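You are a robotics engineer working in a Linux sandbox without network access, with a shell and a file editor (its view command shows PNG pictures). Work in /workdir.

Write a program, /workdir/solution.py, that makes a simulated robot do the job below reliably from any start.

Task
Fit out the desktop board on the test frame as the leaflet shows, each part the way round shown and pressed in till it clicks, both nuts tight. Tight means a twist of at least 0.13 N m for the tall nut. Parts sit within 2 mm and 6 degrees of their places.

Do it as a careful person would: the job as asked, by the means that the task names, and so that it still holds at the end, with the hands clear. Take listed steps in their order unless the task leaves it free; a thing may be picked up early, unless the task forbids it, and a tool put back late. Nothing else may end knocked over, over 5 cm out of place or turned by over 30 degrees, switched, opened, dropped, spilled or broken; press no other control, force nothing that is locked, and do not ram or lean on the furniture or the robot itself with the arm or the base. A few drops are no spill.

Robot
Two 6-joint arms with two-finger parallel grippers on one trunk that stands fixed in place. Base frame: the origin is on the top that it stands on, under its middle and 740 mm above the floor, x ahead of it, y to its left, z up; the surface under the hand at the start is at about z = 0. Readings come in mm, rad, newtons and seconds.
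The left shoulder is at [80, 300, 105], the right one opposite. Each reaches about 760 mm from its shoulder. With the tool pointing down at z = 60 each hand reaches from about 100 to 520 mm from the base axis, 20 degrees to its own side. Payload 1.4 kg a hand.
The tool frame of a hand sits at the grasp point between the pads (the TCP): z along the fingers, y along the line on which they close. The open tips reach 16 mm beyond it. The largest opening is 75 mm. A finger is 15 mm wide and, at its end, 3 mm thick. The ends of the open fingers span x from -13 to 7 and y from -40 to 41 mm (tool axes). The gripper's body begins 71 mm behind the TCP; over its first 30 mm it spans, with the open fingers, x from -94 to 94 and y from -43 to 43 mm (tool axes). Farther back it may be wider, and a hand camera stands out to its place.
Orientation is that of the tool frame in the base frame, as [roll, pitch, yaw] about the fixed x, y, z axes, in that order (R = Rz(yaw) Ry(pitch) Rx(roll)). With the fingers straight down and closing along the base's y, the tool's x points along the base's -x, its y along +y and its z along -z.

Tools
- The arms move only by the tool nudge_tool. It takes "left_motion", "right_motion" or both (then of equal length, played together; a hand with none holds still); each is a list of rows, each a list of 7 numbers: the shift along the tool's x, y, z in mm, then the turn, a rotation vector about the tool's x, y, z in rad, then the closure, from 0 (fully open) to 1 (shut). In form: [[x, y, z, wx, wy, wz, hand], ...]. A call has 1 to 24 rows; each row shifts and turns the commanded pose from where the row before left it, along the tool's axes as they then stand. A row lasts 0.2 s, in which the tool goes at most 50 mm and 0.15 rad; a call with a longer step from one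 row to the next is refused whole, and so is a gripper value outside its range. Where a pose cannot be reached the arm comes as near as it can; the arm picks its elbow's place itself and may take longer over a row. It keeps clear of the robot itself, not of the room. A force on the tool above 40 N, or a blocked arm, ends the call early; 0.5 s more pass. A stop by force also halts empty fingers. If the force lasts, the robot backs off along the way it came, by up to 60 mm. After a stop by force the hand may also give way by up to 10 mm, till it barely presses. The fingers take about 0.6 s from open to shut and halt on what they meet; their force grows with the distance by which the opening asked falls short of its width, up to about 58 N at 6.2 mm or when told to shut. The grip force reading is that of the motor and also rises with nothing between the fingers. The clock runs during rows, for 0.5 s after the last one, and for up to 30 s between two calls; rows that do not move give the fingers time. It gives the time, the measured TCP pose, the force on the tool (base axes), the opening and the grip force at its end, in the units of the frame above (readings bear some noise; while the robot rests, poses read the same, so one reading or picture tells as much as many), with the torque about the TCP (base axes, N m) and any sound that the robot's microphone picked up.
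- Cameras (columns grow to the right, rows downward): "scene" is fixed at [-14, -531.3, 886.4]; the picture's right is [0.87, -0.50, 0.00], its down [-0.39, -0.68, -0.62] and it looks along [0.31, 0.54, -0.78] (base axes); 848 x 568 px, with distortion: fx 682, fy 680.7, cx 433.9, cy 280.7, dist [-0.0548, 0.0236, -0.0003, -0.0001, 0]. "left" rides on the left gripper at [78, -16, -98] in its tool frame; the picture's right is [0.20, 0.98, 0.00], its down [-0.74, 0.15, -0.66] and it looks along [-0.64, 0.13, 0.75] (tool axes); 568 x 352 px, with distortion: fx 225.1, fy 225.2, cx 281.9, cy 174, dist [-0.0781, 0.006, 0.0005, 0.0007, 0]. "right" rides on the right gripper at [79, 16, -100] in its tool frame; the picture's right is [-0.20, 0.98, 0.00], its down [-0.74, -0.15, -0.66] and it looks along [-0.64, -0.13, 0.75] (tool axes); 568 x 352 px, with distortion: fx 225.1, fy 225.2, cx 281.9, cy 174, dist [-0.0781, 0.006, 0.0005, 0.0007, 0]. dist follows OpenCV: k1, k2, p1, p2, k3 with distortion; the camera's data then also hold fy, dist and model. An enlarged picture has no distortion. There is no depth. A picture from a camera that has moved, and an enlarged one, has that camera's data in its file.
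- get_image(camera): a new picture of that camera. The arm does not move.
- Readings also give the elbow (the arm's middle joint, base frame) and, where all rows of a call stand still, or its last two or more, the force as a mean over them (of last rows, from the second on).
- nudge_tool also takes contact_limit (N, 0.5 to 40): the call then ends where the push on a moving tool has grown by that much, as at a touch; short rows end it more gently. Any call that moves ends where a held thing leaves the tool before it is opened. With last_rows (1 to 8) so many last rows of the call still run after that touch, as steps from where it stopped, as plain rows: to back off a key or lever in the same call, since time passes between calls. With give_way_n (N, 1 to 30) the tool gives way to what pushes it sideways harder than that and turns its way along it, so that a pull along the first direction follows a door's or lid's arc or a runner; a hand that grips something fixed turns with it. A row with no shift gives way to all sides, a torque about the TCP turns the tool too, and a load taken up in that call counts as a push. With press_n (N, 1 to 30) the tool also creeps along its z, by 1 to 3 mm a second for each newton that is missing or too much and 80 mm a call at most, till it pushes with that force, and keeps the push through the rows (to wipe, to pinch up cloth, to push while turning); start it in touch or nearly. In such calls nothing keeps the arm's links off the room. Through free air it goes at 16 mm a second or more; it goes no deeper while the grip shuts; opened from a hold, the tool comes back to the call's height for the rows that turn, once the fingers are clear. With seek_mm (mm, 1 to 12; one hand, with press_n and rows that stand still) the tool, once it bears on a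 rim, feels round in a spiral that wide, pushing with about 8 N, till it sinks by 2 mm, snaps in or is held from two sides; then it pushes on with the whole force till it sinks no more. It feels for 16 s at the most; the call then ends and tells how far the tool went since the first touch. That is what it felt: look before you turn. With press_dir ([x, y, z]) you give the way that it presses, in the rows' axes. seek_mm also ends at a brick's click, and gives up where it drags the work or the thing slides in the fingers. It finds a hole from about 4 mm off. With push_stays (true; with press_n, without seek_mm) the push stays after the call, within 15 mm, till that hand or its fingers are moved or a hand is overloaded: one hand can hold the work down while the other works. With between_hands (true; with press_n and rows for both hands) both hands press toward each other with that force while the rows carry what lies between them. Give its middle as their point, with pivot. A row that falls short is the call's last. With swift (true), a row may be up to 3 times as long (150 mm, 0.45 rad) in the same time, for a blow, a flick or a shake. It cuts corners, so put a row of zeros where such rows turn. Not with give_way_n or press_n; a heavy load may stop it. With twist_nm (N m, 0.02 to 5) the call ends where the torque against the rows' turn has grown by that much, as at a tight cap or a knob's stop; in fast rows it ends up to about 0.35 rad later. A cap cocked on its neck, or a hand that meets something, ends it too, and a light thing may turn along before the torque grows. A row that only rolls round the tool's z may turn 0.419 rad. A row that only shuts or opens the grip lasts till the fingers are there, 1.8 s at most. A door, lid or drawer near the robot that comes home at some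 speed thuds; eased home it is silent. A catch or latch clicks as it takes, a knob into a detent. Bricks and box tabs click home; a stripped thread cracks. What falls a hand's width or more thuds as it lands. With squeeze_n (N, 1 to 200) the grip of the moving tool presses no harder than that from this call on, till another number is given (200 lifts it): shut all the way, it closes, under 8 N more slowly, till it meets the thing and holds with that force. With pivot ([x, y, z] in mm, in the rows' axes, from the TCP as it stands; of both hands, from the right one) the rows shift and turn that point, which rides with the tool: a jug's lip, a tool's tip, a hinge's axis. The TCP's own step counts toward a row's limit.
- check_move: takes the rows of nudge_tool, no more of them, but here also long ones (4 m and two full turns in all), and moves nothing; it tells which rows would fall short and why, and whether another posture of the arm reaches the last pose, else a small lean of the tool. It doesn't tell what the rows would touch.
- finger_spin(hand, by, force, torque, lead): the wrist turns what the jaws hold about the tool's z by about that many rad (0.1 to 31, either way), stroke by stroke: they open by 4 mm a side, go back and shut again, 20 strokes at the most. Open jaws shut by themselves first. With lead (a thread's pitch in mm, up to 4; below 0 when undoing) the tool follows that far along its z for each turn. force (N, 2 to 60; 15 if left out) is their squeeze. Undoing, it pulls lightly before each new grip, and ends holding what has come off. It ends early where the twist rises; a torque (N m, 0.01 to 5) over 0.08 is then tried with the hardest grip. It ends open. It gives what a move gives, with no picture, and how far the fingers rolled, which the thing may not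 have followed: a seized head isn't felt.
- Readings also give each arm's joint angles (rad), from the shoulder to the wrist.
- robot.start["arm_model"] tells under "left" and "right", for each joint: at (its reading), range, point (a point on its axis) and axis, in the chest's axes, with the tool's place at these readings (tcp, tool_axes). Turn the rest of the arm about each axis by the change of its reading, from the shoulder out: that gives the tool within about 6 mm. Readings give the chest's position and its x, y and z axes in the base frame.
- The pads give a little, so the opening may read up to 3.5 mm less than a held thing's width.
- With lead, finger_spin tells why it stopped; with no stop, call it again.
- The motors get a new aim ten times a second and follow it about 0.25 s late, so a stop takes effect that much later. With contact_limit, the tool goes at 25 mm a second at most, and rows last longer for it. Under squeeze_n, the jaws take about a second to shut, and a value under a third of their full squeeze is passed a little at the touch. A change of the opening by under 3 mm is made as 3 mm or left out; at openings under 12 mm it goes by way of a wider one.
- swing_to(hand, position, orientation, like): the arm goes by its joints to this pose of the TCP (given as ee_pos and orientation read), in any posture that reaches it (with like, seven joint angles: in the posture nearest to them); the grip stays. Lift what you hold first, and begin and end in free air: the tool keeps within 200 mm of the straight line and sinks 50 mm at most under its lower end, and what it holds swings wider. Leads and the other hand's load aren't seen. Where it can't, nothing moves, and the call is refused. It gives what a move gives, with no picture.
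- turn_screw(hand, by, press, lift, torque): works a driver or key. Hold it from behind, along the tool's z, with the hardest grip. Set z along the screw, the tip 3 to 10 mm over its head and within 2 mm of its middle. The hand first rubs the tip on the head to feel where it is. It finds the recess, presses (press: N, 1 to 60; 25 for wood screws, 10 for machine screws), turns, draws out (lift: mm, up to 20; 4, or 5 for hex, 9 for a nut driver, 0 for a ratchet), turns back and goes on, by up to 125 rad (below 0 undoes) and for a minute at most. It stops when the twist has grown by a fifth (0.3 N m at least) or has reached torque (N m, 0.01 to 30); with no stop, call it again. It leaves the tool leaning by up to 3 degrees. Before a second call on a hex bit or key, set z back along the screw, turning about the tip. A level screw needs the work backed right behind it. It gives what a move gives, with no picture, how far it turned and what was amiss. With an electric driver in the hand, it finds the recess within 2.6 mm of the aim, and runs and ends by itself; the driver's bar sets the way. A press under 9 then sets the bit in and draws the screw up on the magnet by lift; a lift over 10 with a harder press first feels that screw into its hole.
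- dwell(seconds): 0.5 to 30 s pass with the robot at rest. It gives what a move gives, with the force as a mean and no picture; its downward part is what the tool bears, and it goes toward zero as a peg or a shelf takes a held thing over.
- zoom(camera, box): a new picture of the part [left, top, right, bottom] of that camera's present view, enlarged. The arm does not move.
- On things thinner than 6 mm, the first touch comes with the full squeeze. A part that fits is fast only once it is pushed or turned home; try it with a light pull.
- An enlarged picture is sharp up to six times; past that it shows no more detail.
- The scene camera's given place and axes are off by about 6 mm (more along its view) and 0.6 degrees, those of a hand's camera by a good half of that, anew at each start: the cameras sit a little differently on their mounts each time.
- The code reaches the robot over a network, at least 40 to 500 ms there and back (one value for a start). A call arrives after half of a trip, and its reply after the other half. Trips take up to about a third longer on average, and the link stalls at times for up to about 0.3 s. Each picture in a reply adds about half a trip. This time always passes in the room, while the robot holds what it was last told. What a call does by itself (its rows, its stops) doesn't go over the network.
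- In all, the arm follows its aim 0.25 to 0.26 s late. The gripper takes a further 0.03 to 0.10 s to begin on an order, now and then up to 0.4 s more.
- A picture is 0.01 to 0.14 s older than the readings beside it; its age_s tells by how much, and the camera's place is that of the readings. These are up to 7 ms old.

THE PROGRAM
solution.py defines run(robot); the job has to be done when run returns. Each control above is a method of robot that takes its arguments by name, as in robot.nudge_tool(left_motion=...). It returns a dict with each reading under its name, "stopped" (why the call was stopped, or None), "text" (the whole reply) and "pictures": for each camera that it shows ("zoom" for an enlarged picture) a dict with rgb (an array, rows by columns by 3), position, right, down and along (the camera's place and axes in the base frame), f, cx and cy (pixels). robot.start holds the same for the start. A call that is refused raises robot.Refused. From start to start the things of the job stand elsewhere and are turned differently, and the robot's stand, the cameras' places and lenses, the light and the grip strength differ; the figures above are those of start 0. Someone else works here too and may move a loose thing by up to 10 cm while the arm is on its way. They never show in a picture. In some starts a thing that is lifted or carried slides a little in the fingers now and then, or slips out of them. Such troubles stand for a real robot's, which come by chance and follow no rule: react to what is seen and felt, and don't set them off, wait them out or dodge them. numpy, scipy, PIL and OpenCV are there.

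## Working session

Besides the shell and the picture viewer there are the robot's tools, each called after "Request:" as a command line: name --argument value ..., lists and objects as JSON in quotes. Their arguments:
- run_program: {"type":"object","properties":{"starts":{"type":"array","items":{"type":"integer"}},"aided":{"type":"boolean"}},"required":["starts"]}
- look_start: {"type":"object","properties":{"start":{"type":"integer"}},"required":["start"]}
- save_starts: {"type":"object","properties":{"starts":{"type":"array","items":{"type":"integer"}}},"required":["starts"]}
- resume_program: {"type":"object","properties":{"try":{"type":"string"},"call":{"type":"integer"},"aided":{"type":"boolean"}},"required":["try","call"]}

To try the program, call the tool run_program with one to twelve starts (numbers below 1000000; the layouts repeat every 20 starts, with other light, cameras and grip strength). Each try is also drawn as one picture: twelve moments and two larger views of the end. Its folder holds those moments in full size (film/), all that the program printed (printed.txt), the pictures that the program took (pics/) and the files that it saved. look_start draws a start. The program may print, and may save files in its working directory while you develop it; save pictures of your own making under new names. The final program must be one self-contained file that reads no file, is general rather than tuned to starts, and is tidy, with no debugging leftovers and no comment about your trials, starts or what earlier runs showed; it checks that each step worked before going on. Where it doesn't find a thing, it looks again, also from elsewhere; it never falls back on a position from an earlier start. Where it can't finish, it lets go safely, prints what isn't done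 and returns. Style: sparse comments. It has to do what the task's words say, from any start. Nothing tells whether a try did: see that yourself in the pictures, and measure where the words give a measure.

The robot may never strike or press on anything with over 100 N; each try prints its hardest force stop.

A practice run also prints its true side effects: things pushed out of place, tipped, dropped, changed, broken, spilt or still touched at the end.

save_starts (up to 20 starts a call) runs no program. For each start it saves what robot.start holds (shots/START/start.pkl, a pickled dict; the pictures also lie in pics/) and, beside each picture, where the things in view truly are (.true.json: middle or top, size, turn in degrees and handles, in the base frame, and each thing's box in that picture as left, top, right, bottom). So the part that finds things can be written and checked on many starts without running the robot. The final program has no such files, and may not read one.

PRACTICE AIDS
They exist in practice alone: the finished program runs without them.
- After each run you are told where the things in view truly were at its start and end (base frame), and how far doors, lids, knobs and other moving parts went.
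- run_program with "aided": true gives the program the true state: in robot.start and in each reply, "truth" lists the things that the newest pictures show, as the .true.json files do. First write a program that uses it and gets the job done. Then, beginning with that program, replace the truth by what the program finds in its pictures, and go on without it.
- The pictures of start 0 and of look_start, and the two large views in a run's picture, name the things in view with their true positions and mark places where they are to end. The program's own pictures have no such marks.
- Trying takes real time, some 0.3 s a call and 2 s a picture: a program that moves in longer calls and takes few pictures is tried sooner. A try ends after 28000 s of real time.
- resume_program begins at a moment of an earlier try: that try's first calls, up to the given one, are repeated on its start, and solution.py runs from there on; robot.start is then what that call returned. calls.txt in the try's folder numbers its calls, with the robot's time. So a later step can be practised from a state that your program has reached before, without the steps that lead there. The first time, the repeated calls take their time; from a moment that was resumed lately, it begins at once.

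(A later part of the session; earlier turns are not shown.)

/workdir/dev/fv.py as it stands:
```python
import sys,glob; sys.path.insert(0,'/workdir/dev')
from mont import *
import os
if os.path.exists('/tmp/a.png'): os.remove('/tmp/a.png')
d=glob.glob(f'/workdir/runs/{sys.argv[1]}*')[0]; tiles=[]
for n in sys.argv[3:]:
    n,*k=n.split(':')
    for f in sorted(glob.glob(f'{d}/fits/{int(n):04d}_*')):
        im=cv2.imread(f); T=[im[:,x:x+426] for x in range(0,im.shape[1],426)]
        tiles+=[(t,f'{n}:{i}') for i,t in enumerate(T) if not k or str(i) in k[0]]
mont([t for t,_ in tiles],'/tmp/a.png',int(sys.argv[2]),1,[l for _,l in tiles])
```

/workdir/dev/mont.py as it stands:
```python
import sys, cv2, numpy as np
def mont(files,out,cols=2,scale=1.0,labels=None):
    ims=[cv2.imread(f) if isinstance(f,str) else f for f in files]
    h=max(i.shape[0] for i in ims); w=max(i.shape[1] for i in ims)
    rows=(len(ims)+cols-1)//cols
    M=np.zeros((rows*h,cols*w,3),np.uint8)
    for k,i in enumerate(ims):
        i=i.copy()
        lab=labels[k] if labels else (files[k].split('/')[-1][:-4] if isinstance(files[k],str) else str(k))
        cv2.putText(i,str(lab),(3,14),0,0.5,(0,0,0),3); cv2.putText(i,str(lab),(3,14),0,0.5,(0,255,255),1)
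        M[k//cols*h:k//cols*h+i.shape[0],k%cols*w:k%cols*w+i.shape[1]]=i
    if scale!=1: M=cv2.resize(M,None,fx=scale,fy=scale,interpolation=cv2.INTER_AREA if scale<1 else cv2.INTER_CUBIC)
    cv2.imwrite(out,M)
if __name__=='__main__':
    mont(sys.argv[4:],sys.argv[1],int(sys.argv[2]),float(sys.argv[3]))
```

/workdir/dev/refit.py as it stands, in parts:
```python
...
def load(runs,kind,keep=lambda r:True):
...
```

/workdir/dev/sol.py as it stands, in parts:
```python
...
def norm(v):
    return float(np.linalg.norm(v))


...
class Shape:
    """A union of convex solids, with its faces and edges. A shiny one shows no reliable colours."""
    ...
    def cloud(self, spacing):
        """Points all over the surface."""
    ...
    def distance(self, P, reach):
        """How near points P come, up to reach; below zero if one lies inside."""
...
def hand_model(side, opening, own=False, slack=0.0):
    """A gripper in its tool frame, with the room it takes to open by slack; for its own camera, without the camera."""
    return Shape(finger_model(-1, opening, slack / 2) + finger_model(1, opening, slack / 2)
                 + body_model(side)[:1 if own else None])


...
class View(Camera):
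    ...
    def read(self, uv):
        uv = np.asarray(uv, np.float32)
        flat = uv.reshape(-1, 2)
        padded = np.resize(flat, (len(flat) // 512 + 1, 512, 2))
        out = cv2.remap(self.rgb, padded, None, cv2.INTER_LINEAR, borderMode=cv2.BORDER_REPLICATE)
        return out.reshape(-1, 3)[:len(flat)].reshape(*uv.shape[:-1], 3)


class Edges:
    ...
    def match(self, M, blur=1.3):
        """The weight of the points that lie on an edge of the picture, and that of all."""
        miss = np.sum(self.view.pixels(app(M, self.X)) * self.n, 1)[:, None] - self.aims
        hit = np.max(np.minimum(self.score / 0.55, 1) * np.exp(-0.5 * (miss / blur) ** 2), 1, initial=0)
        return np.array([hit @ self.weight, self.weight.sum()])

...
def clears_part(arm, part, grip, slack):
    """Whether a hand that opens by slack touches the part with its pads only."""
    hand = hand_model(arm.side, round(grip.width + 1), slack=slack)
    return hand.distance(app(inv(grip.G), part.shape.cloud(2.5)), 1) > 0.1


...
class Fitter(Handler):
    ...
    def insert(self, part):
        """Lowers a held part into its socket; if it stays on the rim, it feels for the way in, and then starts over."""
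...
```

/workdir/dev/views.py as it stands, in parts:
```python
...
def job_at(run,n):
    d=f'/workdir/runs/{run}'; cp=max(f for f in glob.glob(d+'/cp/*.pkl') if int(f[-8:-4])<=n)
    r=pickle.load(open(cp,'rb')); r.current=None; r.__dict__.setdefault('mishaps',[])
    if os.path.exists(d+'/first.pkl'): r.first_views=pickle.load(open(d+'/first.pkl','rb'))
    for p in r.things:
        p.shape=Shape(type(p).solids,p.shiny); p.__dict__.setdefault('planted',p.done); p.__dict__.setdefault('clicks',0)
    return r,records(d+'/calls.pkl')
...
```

```bash
cd /workdir; cat > /tmp/w1.py <<'E'
import sys; sys.path.insert(0,'/workdir/dev')
from proxy import *
import pickle
run,a,b=sys.argv[1],int(sys.argv[2]),int(sys.argv[3])
f=open(f'/workdir/runs/{run}/calls.pkl','rb'); n=-1
while True:
    try: name,k,rep=pickle.load(f)
    except EOFError: break
    if 'refused' in rep: continue
    n+=1
    if n>b: break
    if n>=a and name=='nudge_tool':
        h='left' if 'left_motion' in k else 'right'
        extra={x:y for x,y in rep.items() if not x.startswith(('left','right','chest')) and x not in('t','text','pictures','stopped','truth')}
        print(n,h[0],len(k[h+'_motion']),np.round(rep[h+'_ee_pos']),'F',np.round(rep['left_force']),np.round(rep['right_force']),'q',np.round(np.delete(rep[h+'_joint angles'],2),2),extra or '',rep['stopped'] or '')
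E
python3 /tmp/w1.py 026_start45 1186 1242; cat dev/views.py | head -50; cat dev/at.py | head -30
```

```text
1187 r 6 [ 414. -200.   63.] F [ 0. -0. -1.] [2. 0. 1.] q [0.2  0.51 1.43 1.15 1.44 0.13] {'stops so far': '1, the hardest at 42 N'} 
1188 r 1 [ 414. -201.   63.] F [ 0. -0. -1.] [-4.  0.  1.] q [0.2  0.51 1.43 1.15 1.44 0.13] {'stops so far': '1, the hardest at 42 N'} 
1189 r 6 [ 416. -200.   82.] F [-1.  1. -1.] [ -7.   5. -23.] q [0.2  0.51 1.35 1.23 1.45 0.13] {'stops so far': '1, the hardest at 42 N'} 
1191 r 24 [270.   9. 276.] F [ 0. -0.  0.] [1. 0. 2.] q [ 0.65 -0.22  2.66 -1.23  0.55 -1.38] {'stops so far': '1, the hardest at 42 N'} 
1192 l 1 [335. 434. 254.] F [3. 2. 2.] [-1. -1.  1.] q [-0.45  0.06  1.23  1.46  1.57  0.  ] {'stops so far': '1, the hardest at 42 N'} 
1193 l 13 [256.  93. 274.] F [1. 1. 2.] [-0.  0.  2.] q [ 0.19 -0.61  2.43  0.02  0.5   1.25] {'stops so far': '1, the hardest at 42 N'} 
1196 l 6 [272.  80. 270.] F [-3.  0. -2.] [-1.  0.  1.] q [ 0.21 -0.34  2.31 -0.04  0.3   1.2 ] {'stops so far': '1, the hardest at 42 N'} 
1199 l 7 [274.  69. 270.] F [-3.  2. -1.] [-2.  1.  1.] q [ 0.25 -0.31  2.29 -0.06  0.32  1.2 ] {'stops so far': '1, the hardest at 42 N'} 
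1200 l 1 [276.  69. 271.] F [-4.  1. -0.] [-3. -3.  0.] q [ 0.25 -0.3   2.28 -0.05  0.32  1.19] {'stops so far': '1, the hardest at 42 N'} 
1201 r 1 [270.  10. 276.] F [-3.  0. -0.] [ 3.  2. -0.] q [ 0.65 -0.22  2.66 -1.24  0.56 -1.39] {'stops so far': '1, the hardest at 42 N'} 
1202 r 4 [274. -26. 269.] F [-2.  1. -0.] [-0.  1.  2.] q [ 0.51 -0.24  2.74 -1.39  0.42 -1.29] {'stops so far': '1, the hardest at 42 N'} 
1204 r 24 [ 363. -422.  248.] F [-2.  1. -0.] [-4.  3. -5.] q [-0.4   0.05  1.3   1.33  1.52 -0.06] {'stops so far': '1, the hardest at 42 N'} 
1205 r 1 [ 336. -431.  254.] F [-2.  1.  0.] [ 3. -3.  3.] q [-0.44  0.05  1.24  1.45  1.57 -0.  ] {'stops so far': '1, the hardest at 42 N'} 
1206 l 23 [181. -91. 150.] F [ 2. -3.  0.] [-0. -0. -2.] q [ 1.08 -0.17  2.55 -0.42  0.85 -1.78] {'stops so far': '1, the hardest at 42 N'} 
1207 r 1 [ 336. -431.  254.] F [ 1. -2.  1.] [ 1. -1.  1.] q [-0.44  0.05  1.25  1.45  1.57 -0.  ] {'stops so far': '1, the hardest at 42 N'} 
1208 r 16 [ 185. -120.  187.] F [ 1. -1. -0.] [2. 2. 2.] q [ 0.76 -0.5   2.01  1.16  1.11 -0.83] {'stops so far': '1, the hardest at 42 N'} 
1211 r 8 [ 178. -100.  165.] F [ 1. -1.  0.] [1. 0. 2.] q [ 0.85 -0.5   2.11  1.02  1.14 -0.72] {'stops so far': '1, the hardest at 42 N'} 
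1214 r 6 [180. -96. 155.] F [ 0. -1.  0.] [1. 0. 3.] q [ 0.86 -0.5   2.15  0.97  1.15 -0.7 ] {'stops so far': '1, the hardest at 42 N'} 
1215 r 1 [180. -96. 154.] F [ 1. -0.  0.] [-1. -1.  0.] q [ 0.86 -0.5   2.15  0.97  1.15 -0.7 ] {'stops so far': '1, the hardest at 42 N'} 
1216 r 1 [180. -96. 154.] F [ 0. -0. -0.] [-1. -2. -0.] q [ 0.86 -0.49  2.14  0.97  1.15 -0.7 ] {'stops so far': '1, the hardest at 42 N'} 
1217 l 1 [180. -91. 150.] F [ 0. -1.  1.] [-2. -0.  0.] q [ 1.08 -0.17  2.55 -0.42  0.85 -1.78] {'stops so far': '1, the hardest at 42 N'} 
1218 l 4 [190. -57. 163.] F [ 2. -5. -1.] [-2. -2. -0.] q [ 0.98 -0.31  2.59 -0.29  0.76 -1.83] {'stops so far': '1, the hardest at 42 N'} 
1220 l 24 [364. 402. 239.] F [-4. -1. -5.] [-1. -1. -0.] q [-0.34  0.02  1.37  1.3   1.5  -0.15] {'stops so far': '1, the hardest at 42 N'} 
1221 l 2 [335. 432. 252.] F [3. 2. 2.] [-2. -1.  0.] q [-0.45  0.04  1.26  1.44  1.56 -0.01] {'stops so far': '1, the hardest at 42 N'} 
1222 r 17 [ 287. -117.  126.] F [ 0. -1. -1.] [-3. -0.  0.] q [ 0.15 -0.03  2.16  0.84  0.75  0.93] {'stops so far': '1, the hardest at 42 N'} 
1223 l 1 [334. 432. 252.] F [ 0.  0. -1.] [-2.  0.  1.] q [-0.45  0.04  1.26  1.44  1.56 -0.01] {'stops so far': '1, the hardest at 42 N'} 
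1224 l 23 [252. -91. 167.] F [ 1. -5.  2.] [-2. -0.  0.] q [ 1.33  0.13  1.74  0.69  1.89 -1.56] {'stops so far': '1, the hardest at 42 N'} 
1227 l 6 [261. -94. 152.] F [ 0. -4.  2.] [-1. -1.  0.] q [ 1.31  0.17  1.76  0.64  1.89 -1.57] {'stops so far': '1, the hardest at 42 N'} 
1230 l 9 [ 270. -101.  140.] F [-2.  3. -1.] [0. 0. 1.] q [ 1.3   0.21  1.77  0.59  1.89 -1.59] {'stops so far': '1, the hardest at 42 N'} 
1231 l 1 [ 270. -101.  140.] F [-1. -0.  0.] [-1. -1.  0.] q [ 1.3   0.21  1.77  0.59  1.89 -1.59] {'stops so far': '1, the hardest at 42 N'} 
1232 r 1 [ 287. -116.  125.] F [-2.  1.  1.] [ 1. -1.  2.] q [ 0.16 -0.03  2.16  0.84  0.74  0.93] {'stops so far': '1, the hardest at 42 N'} 
1233 r 4 [ 288. -144.  149.] F [-0.  1.  1.] [-3.  1. -1.] q [ 0.05 -0.03  2.06  1.05  0.74  0.79] {'stops so far': '1, the hardest at 42 N'} 
1235 r 9 [ 332. -434.  253.] F [-1.  1.  0.] [ 2. -0.  1.] q [-0.46  0.04  1.25  1.45  1.56 -0.  ] {'stops so far': '1, the hardest at 42 N'} 
1236 l 22 [387. 136. 116.] F [2. 0. 2.] [ 1. -0.  1.] q [0.44 0.3  1.51 1.11 1.63 0.42] {'stops so far': '1, the hardest at 42 N'} 
1238 r 20 [290.  78. 165.] F [ 1. -1.  1.] [0. 0. 3.] q [ 1.25  0.24  2.58 -1.36  2.44  1.44] {'stops so far': '1, the hardest at 42 N'} 
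from dbg import *
import os
class Stub:
    class Refused(Exception): pass
    def __init__(s,rep): s.rep=rep
    def zoom(s,**k): return s.rep
    get_image=zoom
def job_at(run,n):
    d=f'/workdir/runs/{run}'; cp=max(f for f in glob.glob(d+'/cp/*.pkl') if int(f[-8:-4])<=n)
    r=pickle.load(open(cp,'rb')); r.current=None; r.__dict__.setdefault('mishaps',[])
    if os.path.exists(d+'/first.pkl'): r.first_views=pickle.load(open(d+'/first.pkl','rb'))
    for p in r.things:
        p.shape=Shape(type(p).solids,p.shiny); p.__dict__.setdefault('planted',p.done); p.__dict__.setdefault('clicks',0)
    return r,records(d+'/calls.pkl')
def views(r,R,a,b,register=True):
    V=[]
    for n in range(1,b+1):
        name,k,rep=R[n]
        if 'left_ee_pos' in rep:
            for arm in r.arms: arm.take(rep)
        if n>=a and name in('zoom','get_image'):
            arm=getattr(r,k['camera']); arm.fix=HERE; r.robot=Stub(dec(rep)); v=r.snap(arm,k.get('box')); v.n=n
            v.ok=r.register(arm,v) if register else None; V.append(v)
    return V
def state(run,n):
    d=f'/workdir/runs/{run}'; r=pickle.load(open(f'{d}/tr/{n:04d}.pkl','rb'))
    for p in r.things: p.shape=Shape(type(p).solids,p.shiny)
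    return r
def upgrade(r):
    for a in r.arms: a.__dict__.setdefault('shunned',[])
    for p in r.things:
        p.__dict__.setdefault('pushes',0); p.__dict__.setdefault('source',p.T if p.holder else None)
        if p.grip is not None and not hasattr(p.grip,'empty'): p.grip.empty=p.grip.plain.empty=0.7*p.grip.least-2
    return r
_state=state
def state(run,n): return upgrade(_state(run,n))
"""at.py RUN N...: replays with the run's code from the last checkpoint; dumps the job at each trouble up to call N -> runs/RUN/tr/n.pkl"""
import sys,os,importlib.util,pickle,glob
sys.path.insert(0,'/workdir/dev')
RUN=run=sys.argv[1]; d=f"/workdir/runs/{run}"
spec=importlib.util.spec_from_file_location('sol',f'/workdir/dev/sol_{run[:3]}.py'); sol=importlib.util.module_from_spec(spec); sys.modules['sol']=sol; spec.loader.exec_module(sol)
from dbg import *
os.makedirs(d+'/tr',exist_ok=True); R=records(d+'/calls.pkl')
live=[i for i,r in enumerate(R) if 'refused' not in r[2]]
def before(owner,name,f):
    g=getattr(owner,name)
    def h(*a,**k): f(*a,**k); return g(*a,**k)
    setattr(owner,name,h)
def dump(job,n):
    robot,V=job.robot,job.first_views; job.robot=job.first_views=None; pickle.dump(job,open(f'{d}/tr/{n:04d}.pkl','wb')); job.robot,job.first_views=robot,V
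def count(): return sum(1 for r in R[1:robot.n+1] if 'refused' not in r[2])
def on_trouble(self):
    n=count()
    if n not in done: done.add(n); dump(self,n); print(RUN,n,sys.exc_info()[1])
    if n>=N: raise End('ok')
def on_call(self,*a,**k):
    if count()==N: dump(self,N)
    if count()>N: raise End('ok')
before(Job,'withdraw',on_trouble); before(Rig,'call',on_call)
before(Rig,'route',lambda self,arm,goal:setattr(self,'last_route',(arm.name,arm.q.copy(),goal)))
before(Rig,'play',lambda self,arm,path,**k:setattr(self,'last_play',(arm.name,arm.q.copy(),np.array(path))))
sol.print=lambda *a:None; sol.ATTEMPTS=4; done=set()
for N in map(int,sys.argv[2:]):
    cp=max(f for f in glob.glob(d+'/cp/*.pkl') if int(f[-8:-4])<N); n0=int(cp[-8:-4])
    job=pickle.load(open(cp,'rb')); job.first_views=pickle.load(open(d+'/first.pkl','rb'))
    for p in job.things: p.shape=Shape(type(p).solids,p.shiny)
```

```bash
cd /workdir; cat > /tmp/w2.py <<'E'
import sys,re,glob; sys.path.insert(0,'/workdir/dev')
import pickle,numpy as np
# all calls whose end force is large though no press was asked
for d in sorted(sum((glob.glob(f'/workdir/runs/{r}*') for r in sys.argv[1:]),[])):
    part={}; 
    for l in open(d+'/log.txt'):
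        m=re.match(r'\[(\d+) \d+s\]\s*(--.*)',l)
        if m: part[int(m[1])]=m[2]
    f=open(d+'/calls.pkl','rb'); n=-1; last=''; prev=None; pk={}
    while True:
        try: name,k,rep=pickle.load(f)
        except EOFError: break
        if 'refused' in rep: continue
        last=part.get(n,last); n+=1
        if name=='nudge_tool':
            h='left' if 'left_motion' in k else 'right'; F=np.array(rep[h+'_force'])
            if 'press_n' not in k and 'twist_nm' not in k and np.linalg.norm(F)>12 and not ('grasp' in last and F[2]>10 and 'press_n' in pk) and 'press_n' not in pk and 'tighten' not in last:
                print(d[-11:],n,h[0],len(k[h+'_motion']),np.round(F),last[:30],'STOP' if rep['stopped'] else '')
            pk=k
E
python3 /tmp/w2.py 026 | grep -v "grasp memory" ; python3 dev/fv.py 026_start45 3 1181 1186 1190
```

```text
026_start45 1121 r 6 [ 0.  5. 14.] -- grasp graphics card 
026_start45 1189 r 6 [ -7.   5. -23.] -- grasp test card 
026_start45 1333 l 4 [ 4.  1. 17.] -- look_near fan 
026_start45 1427 l 5 [ 4. -2. 34.] -- grasp fan 
026_start52 96 r 2 [ 3.  1. 13.] -- hover processor 
026_start56 965 l 6 [ 1. -3. 14.] -- grasp beeper 
026_start56 966 l 1 [ 1.  0. 22.] -- grasp beeper 
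026_start56 967 l 1 [ 0. -3. 16.] -- withdraw  
026_start59 159 l 6 [-6. -4. 13.] -- grasp nut 
```

View /tmp/a.png

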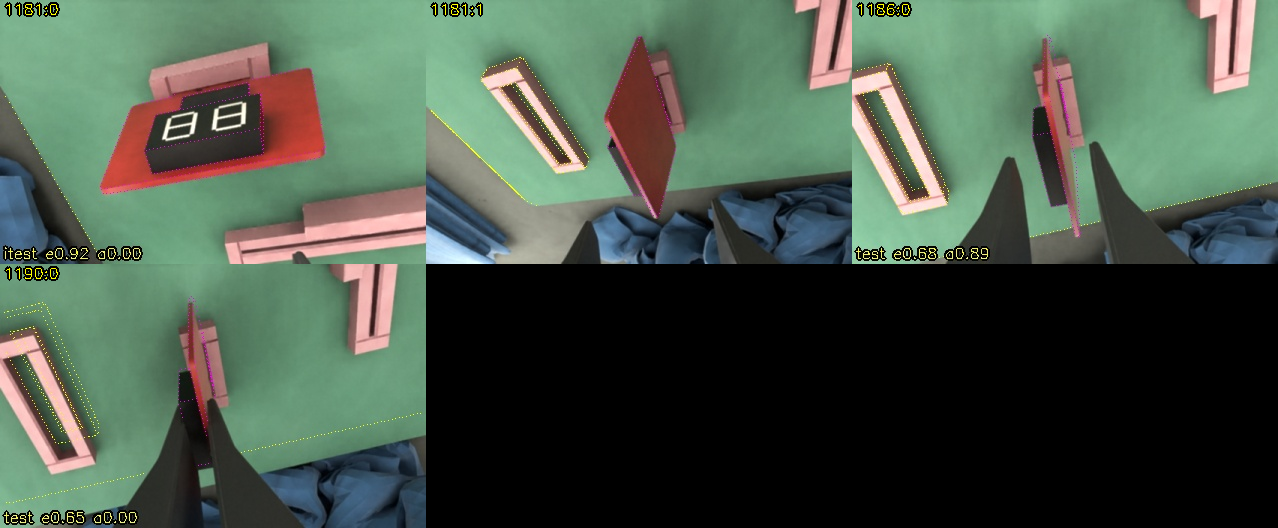

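```bash
cd /workdir; python3 /tmp/w2.py 025 | grep -v "grasp memory"; for r in runs/026*; do grep -h "inspect test" $r/log.txt | head -1; done
```

```text
025_start33 1062 l 3 [-1.  2. 30.] -- hover graphics card 
025_start33 1063 l 3 [-1.  1. 30.] -- hover graphics card 
025_start35 1108 r 3 [-1. -4. 27.] -- hover beeper 
025_start35 1109 r 3 [ 1. -6. 29.] -- hover beeper 
025_start35 1110 r 3 [ 0. -1. 28.] -- hover beeper 
025_start35 1111 r 3 [-3. -4. 30.] -- hover beeper 
025_start35 1112 r 3 [-1. -1. 28.] -- hover beeper 
[1360 2175s] inspect test card e0.81 c0.55 t0.81 at (60.5 -244.7 -20.2) z (-0.01 -0.09 1.00) 1.0s
[1083 1860s] inspect test card e0.87 c0.71 t0.87 at (60.4 -244.6 -19.7) z (-0.00 -0.10 1.00) 1.1s
[1199 2434s] inspect test card e0.90 c0.63 t0.90 at (60.4 -246.0 -20.3) z (-0.00 -0.09 1.00) 0.9s
[999 1603s] inspect test card e0.90 c0.78 t0.90 at (59.5 -245.0 -20.9) z (0.00 -0.09 1.00) 1.2s
[1181 1868s] inspect test card e0.92 c0.68 t0.92 at (59.9 -244.6 -20.9) z (-0.00 -0.09 1.00) 0.8s
[1050 2032s] inspect test card e0.85 c0.55 t0.85 at (60.0 -243.9 -20.1) z (-0.00 -0.09 1.00) 1.1s
[1387 1846s] inspect test card e0.93 c0.72 t0.93 at (60.3 -245.9 -20.8) z (-0.00 -0.09 1.00) 0.9s
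[1120 2087s] inspect test card e0.86 c0.62 t0.86 at (60.6 -244.3 -20.6) z (-0.01 -0.09 1.00) 0.9s
[932 1557s] inspect test card e0.86 c0.57 t0.86 at (60.0 -244.2 -20.4) z (-0.01 -0.09 1.00) 0.9s
[1285 2313s] inspect test card e0.92 c0.74 t0.92 at (59.9 -245.9 -20.1) z (-0.00 -0.09 1.00) 0.9s
```

```bash
cd /workdir; python3 dev/lg.py 026_start57 805 845 full | cut -c1-200; python3 dev/lg.py 026_start56 950 985 full | cut -c1-200; ls runs/026_start57/fits | awk '$1>"0805" && $1<"0845"'; ls runs/026_start56/fits | awk '$1>"0950" && $1<"0985"'
```

```text
805 r nudge_ 6 {'press_n': 1} tip (68.5 -40.1 33.6) F (-5 -3 4) open 8.0 G50  
805 -- let_go boot stick
806 r nudge_ 1 tip (68.1 -40.2 33.9) F (1 1 1) open 25.0  
811 sight e0.79 a0.75 c0.64 seat(0.1 0.2 0.3 -0.8 -0.9 0.5) lfix(-0.5 -0.2 -0.3) rfix(0.4 0.2 -0.6) 1.9s
811 ## ok boot stick 0.3 0.4 1.2 k1 62s
811 CP
811 ## > beeper
816 inspect beeper e0.86 c0.51 t0.86 at (-131.0 -145.1 -16.6) z (0.01 -1.00 0.02) 1.6s
816 plan beeper 4.3 ['r tip(-1 2 5) z(-0.2 0.9 0.3) w10.8', 'l tip(0 0 13) z(0.0 0.0 -1.0) w12'] 2.8s
816 -- grasp beeper
817 r nudge_ 1 tip (-98.8 -104.0 38.5) F (-0 -1 -0) open 21.0  
819 sight e0.88 a0.73 c0.49 rfix(0.4 1.2 -0.5) 0.1s
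821 sight e0.85 a0.54 c0.51 rfix(0.2 1.7 -0.5) 0.1s
823 r nudge_ 1 {'squeeze_n': 200} tip (-128.8 -152.2 -17.2) F (-1 -0 2) open 0.0 G38  
823 ## beeper: the beeper is not between the fingers
823 -- withdraw 
824 r nudge_ 1 tip (-128.7 -152.4 -17.9) F (-1 -2 -0) open 10.0  
829 inspect beeper e0.08 c0.05 t0.01 at (-141.9 -147.3 -14.4) z (0.06 -1.00 0.03) 2.7s
829 -- look_near beeper
838 spot beep(-204 -209 -24)+2 8s
842 inspect beeper e0.88 c0.51 t0.88 at (-203.8 -208.5 -23.3) z (0.23 0.97 0.02) 1.3s
842 plan beeper inf None 2.5s
842 -- move_aside beeper
842 -- move_aside beeper
842 ## beeper: no hand can pick the beeper up
842 -- withdraw 

953 sight e0.73 a0.79 c0.63 seat(0.1 -0.2 -0.1 -1.4 -0.5 0.4) lfix(1.5 -0.9 -1.4) rfix(0.2 0.7 -1.8) 1.9s
953 ## ok boot stick 0.3 0.1 1.5 k1 131s
953 CP
953 ## > beeper
958 inspect beeper e0.86 c0.66 t0.86 at (-155.5 19.6 -23.1) z (-0.50 0.87 -0.01) 1.6s
958 plan beeper inf None 2.3s
958 -- move_aside beeper
958 -- grasp beeper
960 l nudge_ 1 tip (32.4 482.9 204.8) F (1 0 1) open 18.2  
962 sight e0.54 a0.00 c0.69 lfix(-0.0 0.4 -0.4) 0.1s
964 sight e0.55 a0.00 c0.72 lfix(-0.5 0.6 -0.6) 0.1s
966 l nudge_ 1 {'squeeze_n': 200} tip (-166.0 38.4 -20.2) F (0 -1 20) open 0.0 G39  
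966 ## beeper: the beeper is not between the fingers
966 -- withdraw 
967 l nudge_ 1 tip (-164.0 39.2 -23.0) F (1 -1 16) open 9.6  
973 inspect beeper e0.73 c0.67 t0.73 at (-152.7 21.5 -23.4) z (-0.47 0.88 0.00) 1.9s
973 plan beeper inf None 1.8s
973 -- move_aside beeper
973 -- move_aside beeper
973 -- grasp beeper
975 l nudge_ 1 tip (33.4 485.2 207.2) F (-2 -1 -3) open 18.2  
977 sight e0.68 a0.00 c0.74 lfix(-0.2 0.2 -0.1) 0.1s
979 sight e0.69 a0.00 c0.80 lfix(-0.2 -0.1 -0.0) 0.1s
981 l nudge_ 1 {'squeeze_n': 200} tip (-160.3 38.3 -23.6) F (-1 -3 10) open 11.0 G54  
983 sight e0.81 a0.00 c0.68 tip(0.0 -0.0 16.9) z(-0.39 -0.92 0.03) lfix(-0.2 -0.1 -0.0) 0.3s
983 -- lay_down beeper
983 plan beeper 3.3 ['l tip(0 -2 5) z(0.0 -1.0 0.3) w10.8', 'r tip(0 1 13) z(0.0 0.3 -1.0) w12'] 2.0s
985 -- let_go beeper
0811_boot.jpg
0816_ibeep.jpg
0819_beep.jpg
0821_beep.jpg
0829_ibeep.jpg
0842_ibeep.jpg
0953_boot.jpg
0958_ibeep.jpg
0962_beep.jpg
0964_beep.jpg
0973_ibeep.jpg
0977_beep.jpg
0979_beep.jpg
0983_beep.jpg
```

```bash
cd /workdir; python3 - <<'E'
import cv2,numpy as np
fs=['runs/026_start57/fits/0816_ibeep.jpg','runs/026_start57/fits/0819_beep.jpg','runs/026_start57/fits/0821_beep.jpg','runs/026_start56/fits/0958_ibeep.jpg','runs/026_start56/fits/0962_beep.jpg','runs/026_start56/fits/0964_beep.jpg']
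I=[cv2.imread(f) for f in fs]
a=np.hstack(I[:3]); b=np.hstack(I[3:])
cv2.imwrite('/tmp/a.png',np.vstack([a,b]))
E
grep -h "beeper" runs/026_start5[67]/log.txt | grep plan | head -20 >/dev/null; for r in runs/025* runs/026*; do python3 - $r <<'E'
import sys,re
L=open(sys.argv[1]+'/log.txt').read().split('\n')
for i,l in enumerate(L):
    if '-- grasp beeper' in l:
        pl=next(x for x in L[i::-1] if 'plan beeper' in x); ins=next(x for x in L[i::-1] if 'inspect beeper' in x)
        j=next((x for x in L[i:i+8] if 'squeeze' in x),'')
        print(sys.argv[1][5:],l.split()[0],re.sub('.* at ','',ins)[:42],'|',re.sub(r".*plan beeper","",pl)[:46],'|',re.sub('.*F ','',j)[:30])
E
done
```

```text
025_start20 [917 (20.4 -283.5 -14.8) z (0.98 0.21 -0.01) 1. |  4.0 ['r tip(0 -2 5) z(0.0 -1.0 0.3) w10.8', ' | (-1 -1 3) open 9.8 G57  
025_start21 [973 (-49.7 -191.9 -14.7) z (0.99 -0.10 -0.00)  |  4.8 ['r tip(1 -2 5) z(0.2 -0.9 0.3) w10.8', ' | (-1 -0 1) open 2.9 G55  
025_start24 [825 (30.4 -361.1 -13.7) z (-0.98 -0.21 0.02) 1 |  4.6 ['r tip(0 -2 4) z(0.0 -1.0 0.0) w10.8', ' | (4 -2 0) open 3.0 G54  
025_start30 [1055 (-135.4 -295.0 -14.8) z (0.94 -0.35 0.00)  |  4.8 ['r tip(0 -2 5) z(0.0 -1.0 0.3) w10.8', ' | (-0 1 3) open 3.0 G50  
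025_start32 [820 (-155.0 4.3 -23.1) z (-0.84 -0.54 0.01) 1. |  5.1 ['l tip(-3 -1 18) z(-0.9 -0.5 -0.0) w12', | (-1 4 0) open 11.4 G52  
025_start33 [927 (-27.2 -349.9 -15.1) z (0.97 -0.24 -0.02)  |  4.3 ['r tip(1 -2 5) z(0.2 -0.9 0.3) w10.8', ' | (-2 0 2) open 2.9 G55  
025_start34 [882 (-181.2 61.5 -23.5) z (0.49 -0.87 0.01) 1. |  4.7 ['l tip(1 2 5) z(0.3 0.9 0.3) w10.8', 'r  | (-1 3 2) open 3.1 G60  
025_start34 [909 (55.5 224.2 -15.6) z (0.83 0.56 -0.01) 1.4 |  3.7 ['l tip(-2 2 5) z(-0.7 0.7 0.3) w10.8', ' | (-0 -1 2) open 11.0 G60  
025_start35 [969 (-93.3 -136.9 -14.5) z (0.80 -0.60 -0.01)  |  5.7 ['r tip(1 -3 18) z(0.3 -1.0 0.0) w12', 'l | (-0 -0 2) open 11.2 G59  
025_start35 [1153 (65.2 40.2 -0.2) z (-0.01 0.00 1.00) 1.4s |  0.3 ['l tip(0 0 13) z(0.0 0.0 -1.0) w12'] 2.7 | (-2 2 1) open 11.5 G59  
025_start37 [1463 (-131.0 -145.7 -16.7) z (0.01 -1.00 0.02)  |  4.3 ['r tip(-1 2 5) z(-0.2 0.9 0.3) w10.8', ' | (0 2 2) open 3.0 G50  
025_start38 [1000 (119.2 -192.9 -14.3) z (-0.66 0.75 0.01) 1 |  5.7 ['r tip(-1 -3 18) z(-0.3 -1.0 -0.0) w12', | (2 1 2) open 11.6 G52  
026_start41 [1186 (-49.2 -192.4 -14.3) z (0.99 -0.10 -0.00)  |  4.7 ['r tip(1 -2 5) z(0.2 -0.9 0.3) w10.8', ' | (-3 1 1) open 3.1 G55  
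026_start42 [915 (90.4 -272.8 -12.3) z (0.58 -0.81 0.00) 1. |  7.8 ['r tip(1 -2 5) z(0.2 -0.9 0.3) w10.8', ' | (-1 0 7) open 3.0 G56  
026_start42 [931 (-17.7 -228.5 -14.2) z (1.00 -0.03 -0.01)  |  5.6 ['r tip(1 2 5) z(0.3 0.9 0.3) w10.8', 'l  | (-1 0 2) open 3.0 G55  
026_start43 [1033 (-166.7 -69.1 -22.9) z (-0.90 0.43 0.01) 2 |  3.3 ['r tip(2 -0 4) z(1.0 -0.0 0.0) w10.8', ' | (1 0 1) open 9.1 G50  
026_start44 [832 (29.4 -361.5 -14.6) z (-0.98 -0.20 0.01) 1 |  4.6 ['r tip(0 -2 4) z(0.0 -1.0 0.0) w10.8', ' | 
026_start44 [853 (-26.5 -290.4 -15.8) z (-0.74 -0.67 0.02)  |  4.4 ['r tip(-2 0 4) z(-1.0 0.0 -0.0) w10.8',  | (-2 0 0) open 9.1 G54  
026_start45 [1003 (-173.4 -28.4 -23.0) z (0.97 0.26 0.01) 1. |  6.1 ['l tip(0 -2 4) z(0.0 -1.0 0.0) w10.8', ' | (-0 1 1) open 3.0 G58  
026_start46 [887 (-122.5 -385.2 -22.7) z (-0.88 -0.48 0.02) |  5.4 ['r tip(0 -3 16) z(0.0 -0.9 -0.5) w12', ' | (-1 -1 3) open 11.5 G54  
026_start52 [1259 (-155.1 4.6 -23.6) z (-0.84 -0.55 0.01) 1. |  5.1 ['l tip(-3 -1 18) z(-0.9 -0.5 -0.0) w12', | (-1 4 0) open 11.5 G52  
026_start56 [958 (-155.5 19.6 -23.1) z (-0.50 0.87 -0.01) 1 |  inf None 2.3s | (0 -1 20) open 0.0 G39  
026_start56 [973 (-152.7 21.5 -23.4) z (-0.47 0.88 0.00) 1. |  inf None 1.8s | (-1 -3 10) open 11.0 G54  
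026_start56 [991 (64.1 221.3 -15.2) z (0.50 0.87 -0.02) 1.5 |  3.5 ['l tip(-1 -2 6) z(-0.2 -0.8 0.5) w10.8', | (-3 -0 5) open 2.9 G54  
026_start57 [816 (-131.0 -145.1 -16.6) z (0.01 -1.00 0.02)  |  4.3 ['r tip(-1 2 5) z(-0.2 0.9 0.3) w10.8', ' | (-1 -0 2) open 0.0 G38  
026_start59 [1113 (-125.6 -201.6 -13.5) z (0.47 -0.88 -0.02) |  3.7 ['r tip(0 2 5) z(0.0 1.0 0.3) w10.8', 'l  | (-0 1 2) open 11.4 G60  
```

View /tmp/a.png

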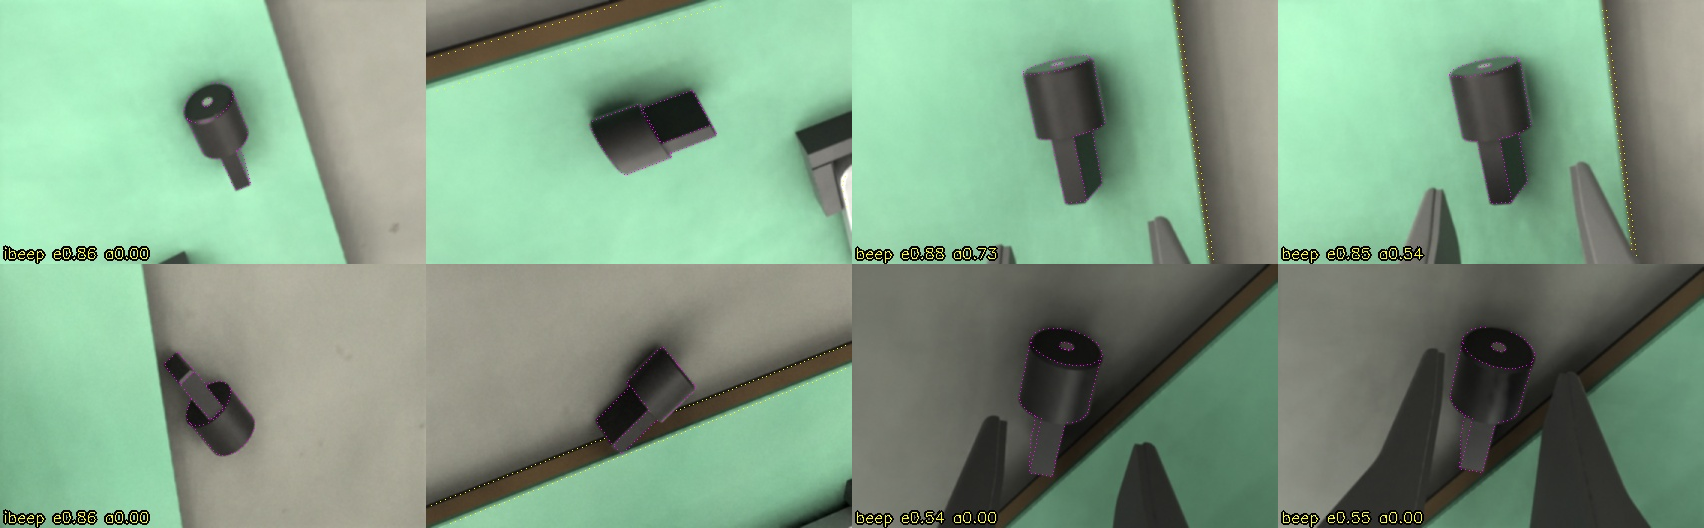

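```bash
cd /workdir; cat > /tmp/w3.py <<'E'
import sys; sys.path.insert(0,'/workdir/dev')
from views import *
r,R=job_at('026_start57',816)
p=[t for t in r.things if isinstance(t,Beeper)][0]
body=Shape(rod(0,0,12,11.6,22.5,BLACK)).cloud(1)
for g in p.grips:
    tip=app(g.G,[-1,0,TIP])
    if g.width==10.8 and np.allclose(np.round(tip),[-1,2,5]) and np.allclose(np.round(g.G[:3,2],1),[-.2,.9,.3]):
        print(np.round(g.G[:3,0],2),clears_part(r.right,p,g,10.0),[round(hand_model(1,o).distance(app(inv(g.G),body),5),1) for o in (12,10,8,6,4)])
E
python3 /tmp/w3.py; python3 dev/lg.py 026_start41 560 930 | grep -v "^[0-9]* plan" | cut -c1-150 | awk 'NR<=130'
```

```text
[ 0.07 -0.25  0.97] True [0.0, -0.1, -0.1, -0.1, -0.0]
[-0.07  0.25 -0.97] True [0.9, 0.3, 0.0, -0.3, -0.4]

561 e0.68 a0.80 c0.69 seat(0.2 -0.5 0.9 -0.5 -0.2 -0.3)
562 l 8 P14} tip (7.9 -23.3 42.9) F (0 1 13) open 49.1 G52  
563 l 8 P22} tip (7.0 -23.6 40.2) F (-1 4 21) open 49.1 G52  {'heard': 'snap'}
564 l 6 P1} tip (7.9 -23.3 43.0) F (-5 6 7) open 49.1 G52  
564 -- let_go fan | l jaws 65.9
570 e0.75 a0.83 c0.73 seat(0.0 -0.2 -0.2 0.3 -0.0 -0.1)
570 ## ok fan 0.3 -0.1 0.3 k1 | ## > memory stick
575 inspect memory stick e0.69 c0.68 t0.69 at (14.8 250.3 -21.1) z (0.02 -0.00 1.00)
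575 -- grasp memory stick | l jaws 22.2 | e0.75 a0.85 c0.5 | e0.76 a0.83 c0.4 | l jaws 5.9 G55 | e0.71 c0.5
584 -- hover memory stick
586 e0.79 a0.00 c0.61 seat(-5.1 1.5 39.6 -0.5 -0.1 -0.4)
591 e0.81 a0.83 c0.6
596 e0.75 a0.84 c0.65 seat(2.6 -0.9 21.4 0.1 0.2 0.3)
601 e0.81 a0.84 c0.66 seat(1.0 1.8 14.8 0.5 0.4 0.3)
606 e0.77 a0.84 c0.66 seat(1.3 0.5 19.6 -0.2 -0.1 0.1)
611 e0.77 a0.84 c0.65 seat(0.8 0.7 19.4 -0.1 -0.1 0.0)
612 l 13 P6} tip (-44.6 -25.7 27.3) F (1 -0 5) open 5.9 G55  
616 e0.79 a0.81 c0.63 seat(1.5 -0.0 6.7 -0.5 -0.4 0.1)
617 l 8 P14} tip (-45.2 -26.2 26.6) F (-0 2 15) open 5.9 G55  
618 l 6 P1} tip (-45.3 -26.1 28.0) F (-3 5 5) open 5.9 G55  
618 -- let_go memory stick | l jaws 22.6
624 e0.73 a0.81 c0.62 seat(0.7 -0.0 6.2 -0.4 1.0 -0.0)
624 -- shove memory stick | -- grasp memory stick | r jaws 22.6
628 e0.68 a0.81 c0.69 seat(0.6 -0.1 5.7 -0.4 1.2 0.1)
630 e0.72 a0.78 c0.67 seat(0.6 -1.2 6.6 -0.9 1.3 0.1)
632 r jaws 5.9 G55
633 r 8 P14} tip (-44.4 -80.4 24.9) F (-0 0 15) open 5.9 G55  
634 r 8 P22} tip (-44.7 -81.3 23.9) F (-0 1 22) open 5.9 G55  
635 r 8 P30} tip (-46.8 -82.5 19.8) F (-1 2 28) open 5.9 G55  
636 r 6 P1} tip (-44.4 -80.7 25.7) F (-2 -0 8) open 5.9 G55  
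636 -- let_go memory stick | r jaws 22.6
640 e0.77 a0.80 c0.67 seat(0.5 -0.1 5.4 -0.5 3.8 0.2)
640 -- shove memory stick | -- grasp memory stick | r jaws 22.6
643 e0.63 a0.82 c0.74 seat(0.7 -0.1 5.8 -0.7 3.1 0.2)
645 e0.77 a0.86 c0.73 seat(0.6 0.4 5.0 -0.5 4.2 0.4)
647 r jaws 5.9 G55
649 r 8 P14} tip (-43.9 27.3 20.8) F (2 5 14) open 5.9 G56  
650 r 8 P22} tip (-44.7 26.6 19.4) F (-1 5 22) open 5.9 G55  
651 r 8 P30} tip (-46.1 25.6 14.9) F (-2 5 28) open 5.9 G55  
655 r 6 P1} tip (-44.2 27.6 21.2) F (-3 -3 10) open 5.9 G55  
655 -- let_go memory stick | r jaws 23.0
659 e0.68 a0.86 c0.73 seat(0.5 0.0 5.8 -0.7 1.9 0.5)
659 -- shove memory stick | -- grasp memory stick | r jaws 23.0
662 e0.66 a0.80 c0.70 seat(0.7 -0.1 5.2 -0.4 0.7 0.4)
664 e0.67 a0.79 c0.67 seat(0.5 -0.1 5.3 -0.4 1.2 0.4)
666 r jaws 5.9 G55
667 r 8 P14} tip (-44.5 -78.1 24.3) F (0 1 15) open 5.9 G54  
668 r 8 P22} tip (-44.9 -78.0 23.5) F (-0 1 22) open 5.9 G55  
669 r 8 P30} tip (-46.8 -79.9 19.3) F (-1 4 29) open 5.9 G55  
672 r 6 P1} tip (-44.2 -78.3 25.2) F (-4 -1 8) open 5.9 G55  
672 -- let_go memory stick | r jaws 22.6
676 e0.71 a0.80 c0.69 seat(0.5 -0.1 5.2 -0.7 1.6 0.5)
676 -- shove memory stick | -- grasp memory stick | r jaws 22.6
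679 e0.68 a0.84 c0.68 seat(0.6 -0.1 5.9 -0.6 1.6 0.5)
681 e0.65 a0.86 c0.71 seat(0.7 -0.1 6.1 -0.8 1.6 0.5)
683 r jaws 5.9 G55
684 r 8 P14} tip (-44.6 26.6 21.1) F (2 4 14) open 5.9 G55  
685 r 8 P22} tip (-45.3 25.4 19.1) F (-0 4 22) open 5.9 G55  
686 r 8 P30} tip (-46.3 24.4 15.3) F (-1 5 29) open 5.9 G55  
690 r 6 P1} tip (-44.5 26.7 21.5) F (-4 -3 10) open 5.9 G55  
690 -- let_go memory stick | r jaws 23.0
694 e0.68 a0.85 c0.73 seat(0.6 0.0 5.7 -0.8 2.5 0.6)
694 -- shove memory stick | -- grasp memory stick | r jaws 23.0
697 e0.67 a0.79 c0.70 seat(0.6 -0.1 5.1 -0.5 1.7 0.5)
699 e0.63 a0.76 c0.69 seat(0.7 -0.1 5.1 -0.5 1.5 0.4)
701 r jaws 5.9 G55
702 r 8 P14} tip (-44.2 -76.5 23.0) F (1 1 15) open 5.9 G55  
703 r 8 P22} tip (-44.4 -76.6 22.4) F (-1 1 22) open 5.9 G55  
704 r 8 P30} tip (-46.2 -78.7 18.0) F (-0 3 28) open 5.9 G55  
706 r 6 P1} tip (-44.2 -76.9 23.8) F (-3 -2 8) open 5.9 G55  
706 -- let_go memory stick | r jaws 22.6
710 e0.70 a0.80 c0.68 seat(0.5 -0.1 5.1 -0.8 2.0 0.5)
710 -- shove memory stick | -- grasp memory stick | r jaws 22.6
713 e0.65 a0.84 c0.72 seat(0.8 -0.1 5.5 -0.8 1.6 0.5)
715 e0.65 a0.85 c0.71 seat(0.6 -0.0 5.5 -0.9 2.2 0.6)
717 r jaws 5.9 G55
718 r 8 P14} tip (-44.8 26.4 19.4) F (2 5 14) open 5.9 G55  
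719 r 8 P22} tip (-45.4 26.4 18.2) F (0 4 21) open 5.9 G55  
720 r 8 P30} tip (-46.8 24.6 13.8) F (-1 4 28) open 5.9 G55  
721 r 2 tip (-45.2 26.1 19.0) F (-2 2 16) open 5.9 G55 stopped in row 2 (right hand): the force on the tool passed its limit at 42 
722 r 6 P1} tip (-45.5 26.2 20.3) F (-3 -3 4) open 5.9 G54  
722 -- let_go memory stick | r jaws 22.6
726 e0.70 a0.85 c0.72 seat(0.5 0.1 5.7 -0.8 2.3 0.6)
726 -- shove memory stick | -- grasp memory stick | r jaws 22.6
729 e0.67 a0.77 c0.68 seat(0.5 -0.1 5.1 -0.6 1.3 0.5)
731 e0.61 a0.78 c0.70 seat(0.6 -0.1 5.2 -0.6 1.4 0.5)
733 r jaws 5.9 G55
734 r 8 P14} tip (-44.3 -77.2 24.2) F (2 2 14) open 5.9 G55  
735 r 8 P22} tip (-44.9 -78.0 23.2) F (0 1 22) open 5.9 G55  
736 r 8 P30} tip (-46.7 -79.4 18.9) F (0 3 28) open 5.9 G55  
737 r 2 tip (-44.6 -78.5 23.7) F (-2 1 16) open 5.9 G55 stopped in row 2 (right hand): the force on the tool passed its limit at 46 
738 r 6 P1} tip (-44.6 -77.8 24.8) F (-3 -2 4) open 5.9 G55  
738 -- let_go memory stick | r jaws 22.6
742 e0.70 a0.81 c0.69 seat(0.5 -0.1 5.0 -0.9 1.1 0.6)
742 -- shove memory stick | -- grasp memory stick | r jaws 22.6
745 e0.65 a0.84 c0.69 seat(0.8 -0.1 5.8 -0.9 0.7 0.6)
747 e0.71 a0.86 c0.71 seat(0.4 -0.0 5.6 -0.9 1.8 0.6)
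749 r jaws 5.9 G56
750 r 8 P14} tip (-45.0 28.6 22.7) F (1 3 15) open 5.9 G55  
751 r 8 P22} tip (-45.8 27.7 21.6) F (-0 4 21) open 5.9 G55  
752 r 8 P30} tip (-46.7 26.7 18.1) F (-1 5 29) open 5.9 G55  
753 r 2 tip (-45.4 27.9 22.7) F (-1 2 16) open 5.9 G55 stopped in row 2 (right hand): the force on the tool passed its limit at 43 
754 r 6 P1} tip (-45.5 28.4 24.0) F (-2 -2 4) open 5.9 G55  
754 -- let_go memory stick | r jaws 22.6
758 e0.71 a0.85 c0.72 seat(0.5 0.0 5.7 -0.9 1.5 0.7)
758 ## memory stick: the memory stick does not go home
758 -- withdraw  | -- stands memory stick
765 e0.65 a0.84 c0.57 seat(1.0 -0.1 5.0 -0.7 -0.3 0.8)
769 e0.65 a0.85 c0.57 seat(1.0 -0.1 5.0 -0.8 -0.4 0.8)
769 -- shove memory stick | -- grasp memory stick | r jaws 22.6
774 e0.71 a0.78 c0.71 seat(0.9 0.0 4.0 0.3 -0.2 0.6)
776 e0.71 a0.84 c0.69 seat(0.7 -0.1 3.6 0.3 -0.0 0.6)
778 r jaws 5.9 G55
779 r 8 P14} tip (-45.2 -76.5 18.5) F (-1 -1 15) open 5.9 G56  
780 r 8 P22} tip (-46.1 -76.0 16.4) F (-2 -4 21) open 5.9 G55  
781 r 8 P30} tip (-48.2 -76.7 13.2) F (-1 -5 30) open 5.9 G55  
782 r 2 tip (-46.0 -75.7 18.4) F (-2 -4 17) open 5.9 G56 stopped in row 2 (right hand): the force on the tool passed its limit at 48 
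783 r 6 P1} tip (-45.6 -75.5 19.4) F (-0 -4 3) open 5.9 G55  
783 -- let_go memory stick | r jaws 22.6
787 e0.69 a0.81 c0.67 seat(1.0 -0.0 3.2 0.0 -0.9 0.6)
787 -- shove memory stick | -- grasp memory stick | l jaws 22.6
791 e0.75 a0.81 c0.55 seat(0.1 -0.0 5.1 -0.5 1.0 0.4)
793 e0.75 a0.83 c0.54 seat(0.4 -0.0 5.3 -0.8 0.5 0.3)
795 l jaws 5.9 G55
796 l 8 P14} tip (-46.9 30.1 18.2) F (3 -4 13) open 5.9 G55  
797 l 8 P22} tip (-46.8 29.9 16.8) F (-1 1 20) open 5.9 G55  
798 l 8 P30} tip (-48.6 31.4 9.7) F (-1 2 27) open 5.9 G55  
800 l 2 tip (-47.3 29.5 17.2) F (-3 5 13) open 5.9 G55 stopped in row 2 (left hand): the force on the tool passed its limit at 46  
801 l 6 P1} tip (-47.2 29.2 18.7) F (-4 7 5) open 5.9 G55  
```

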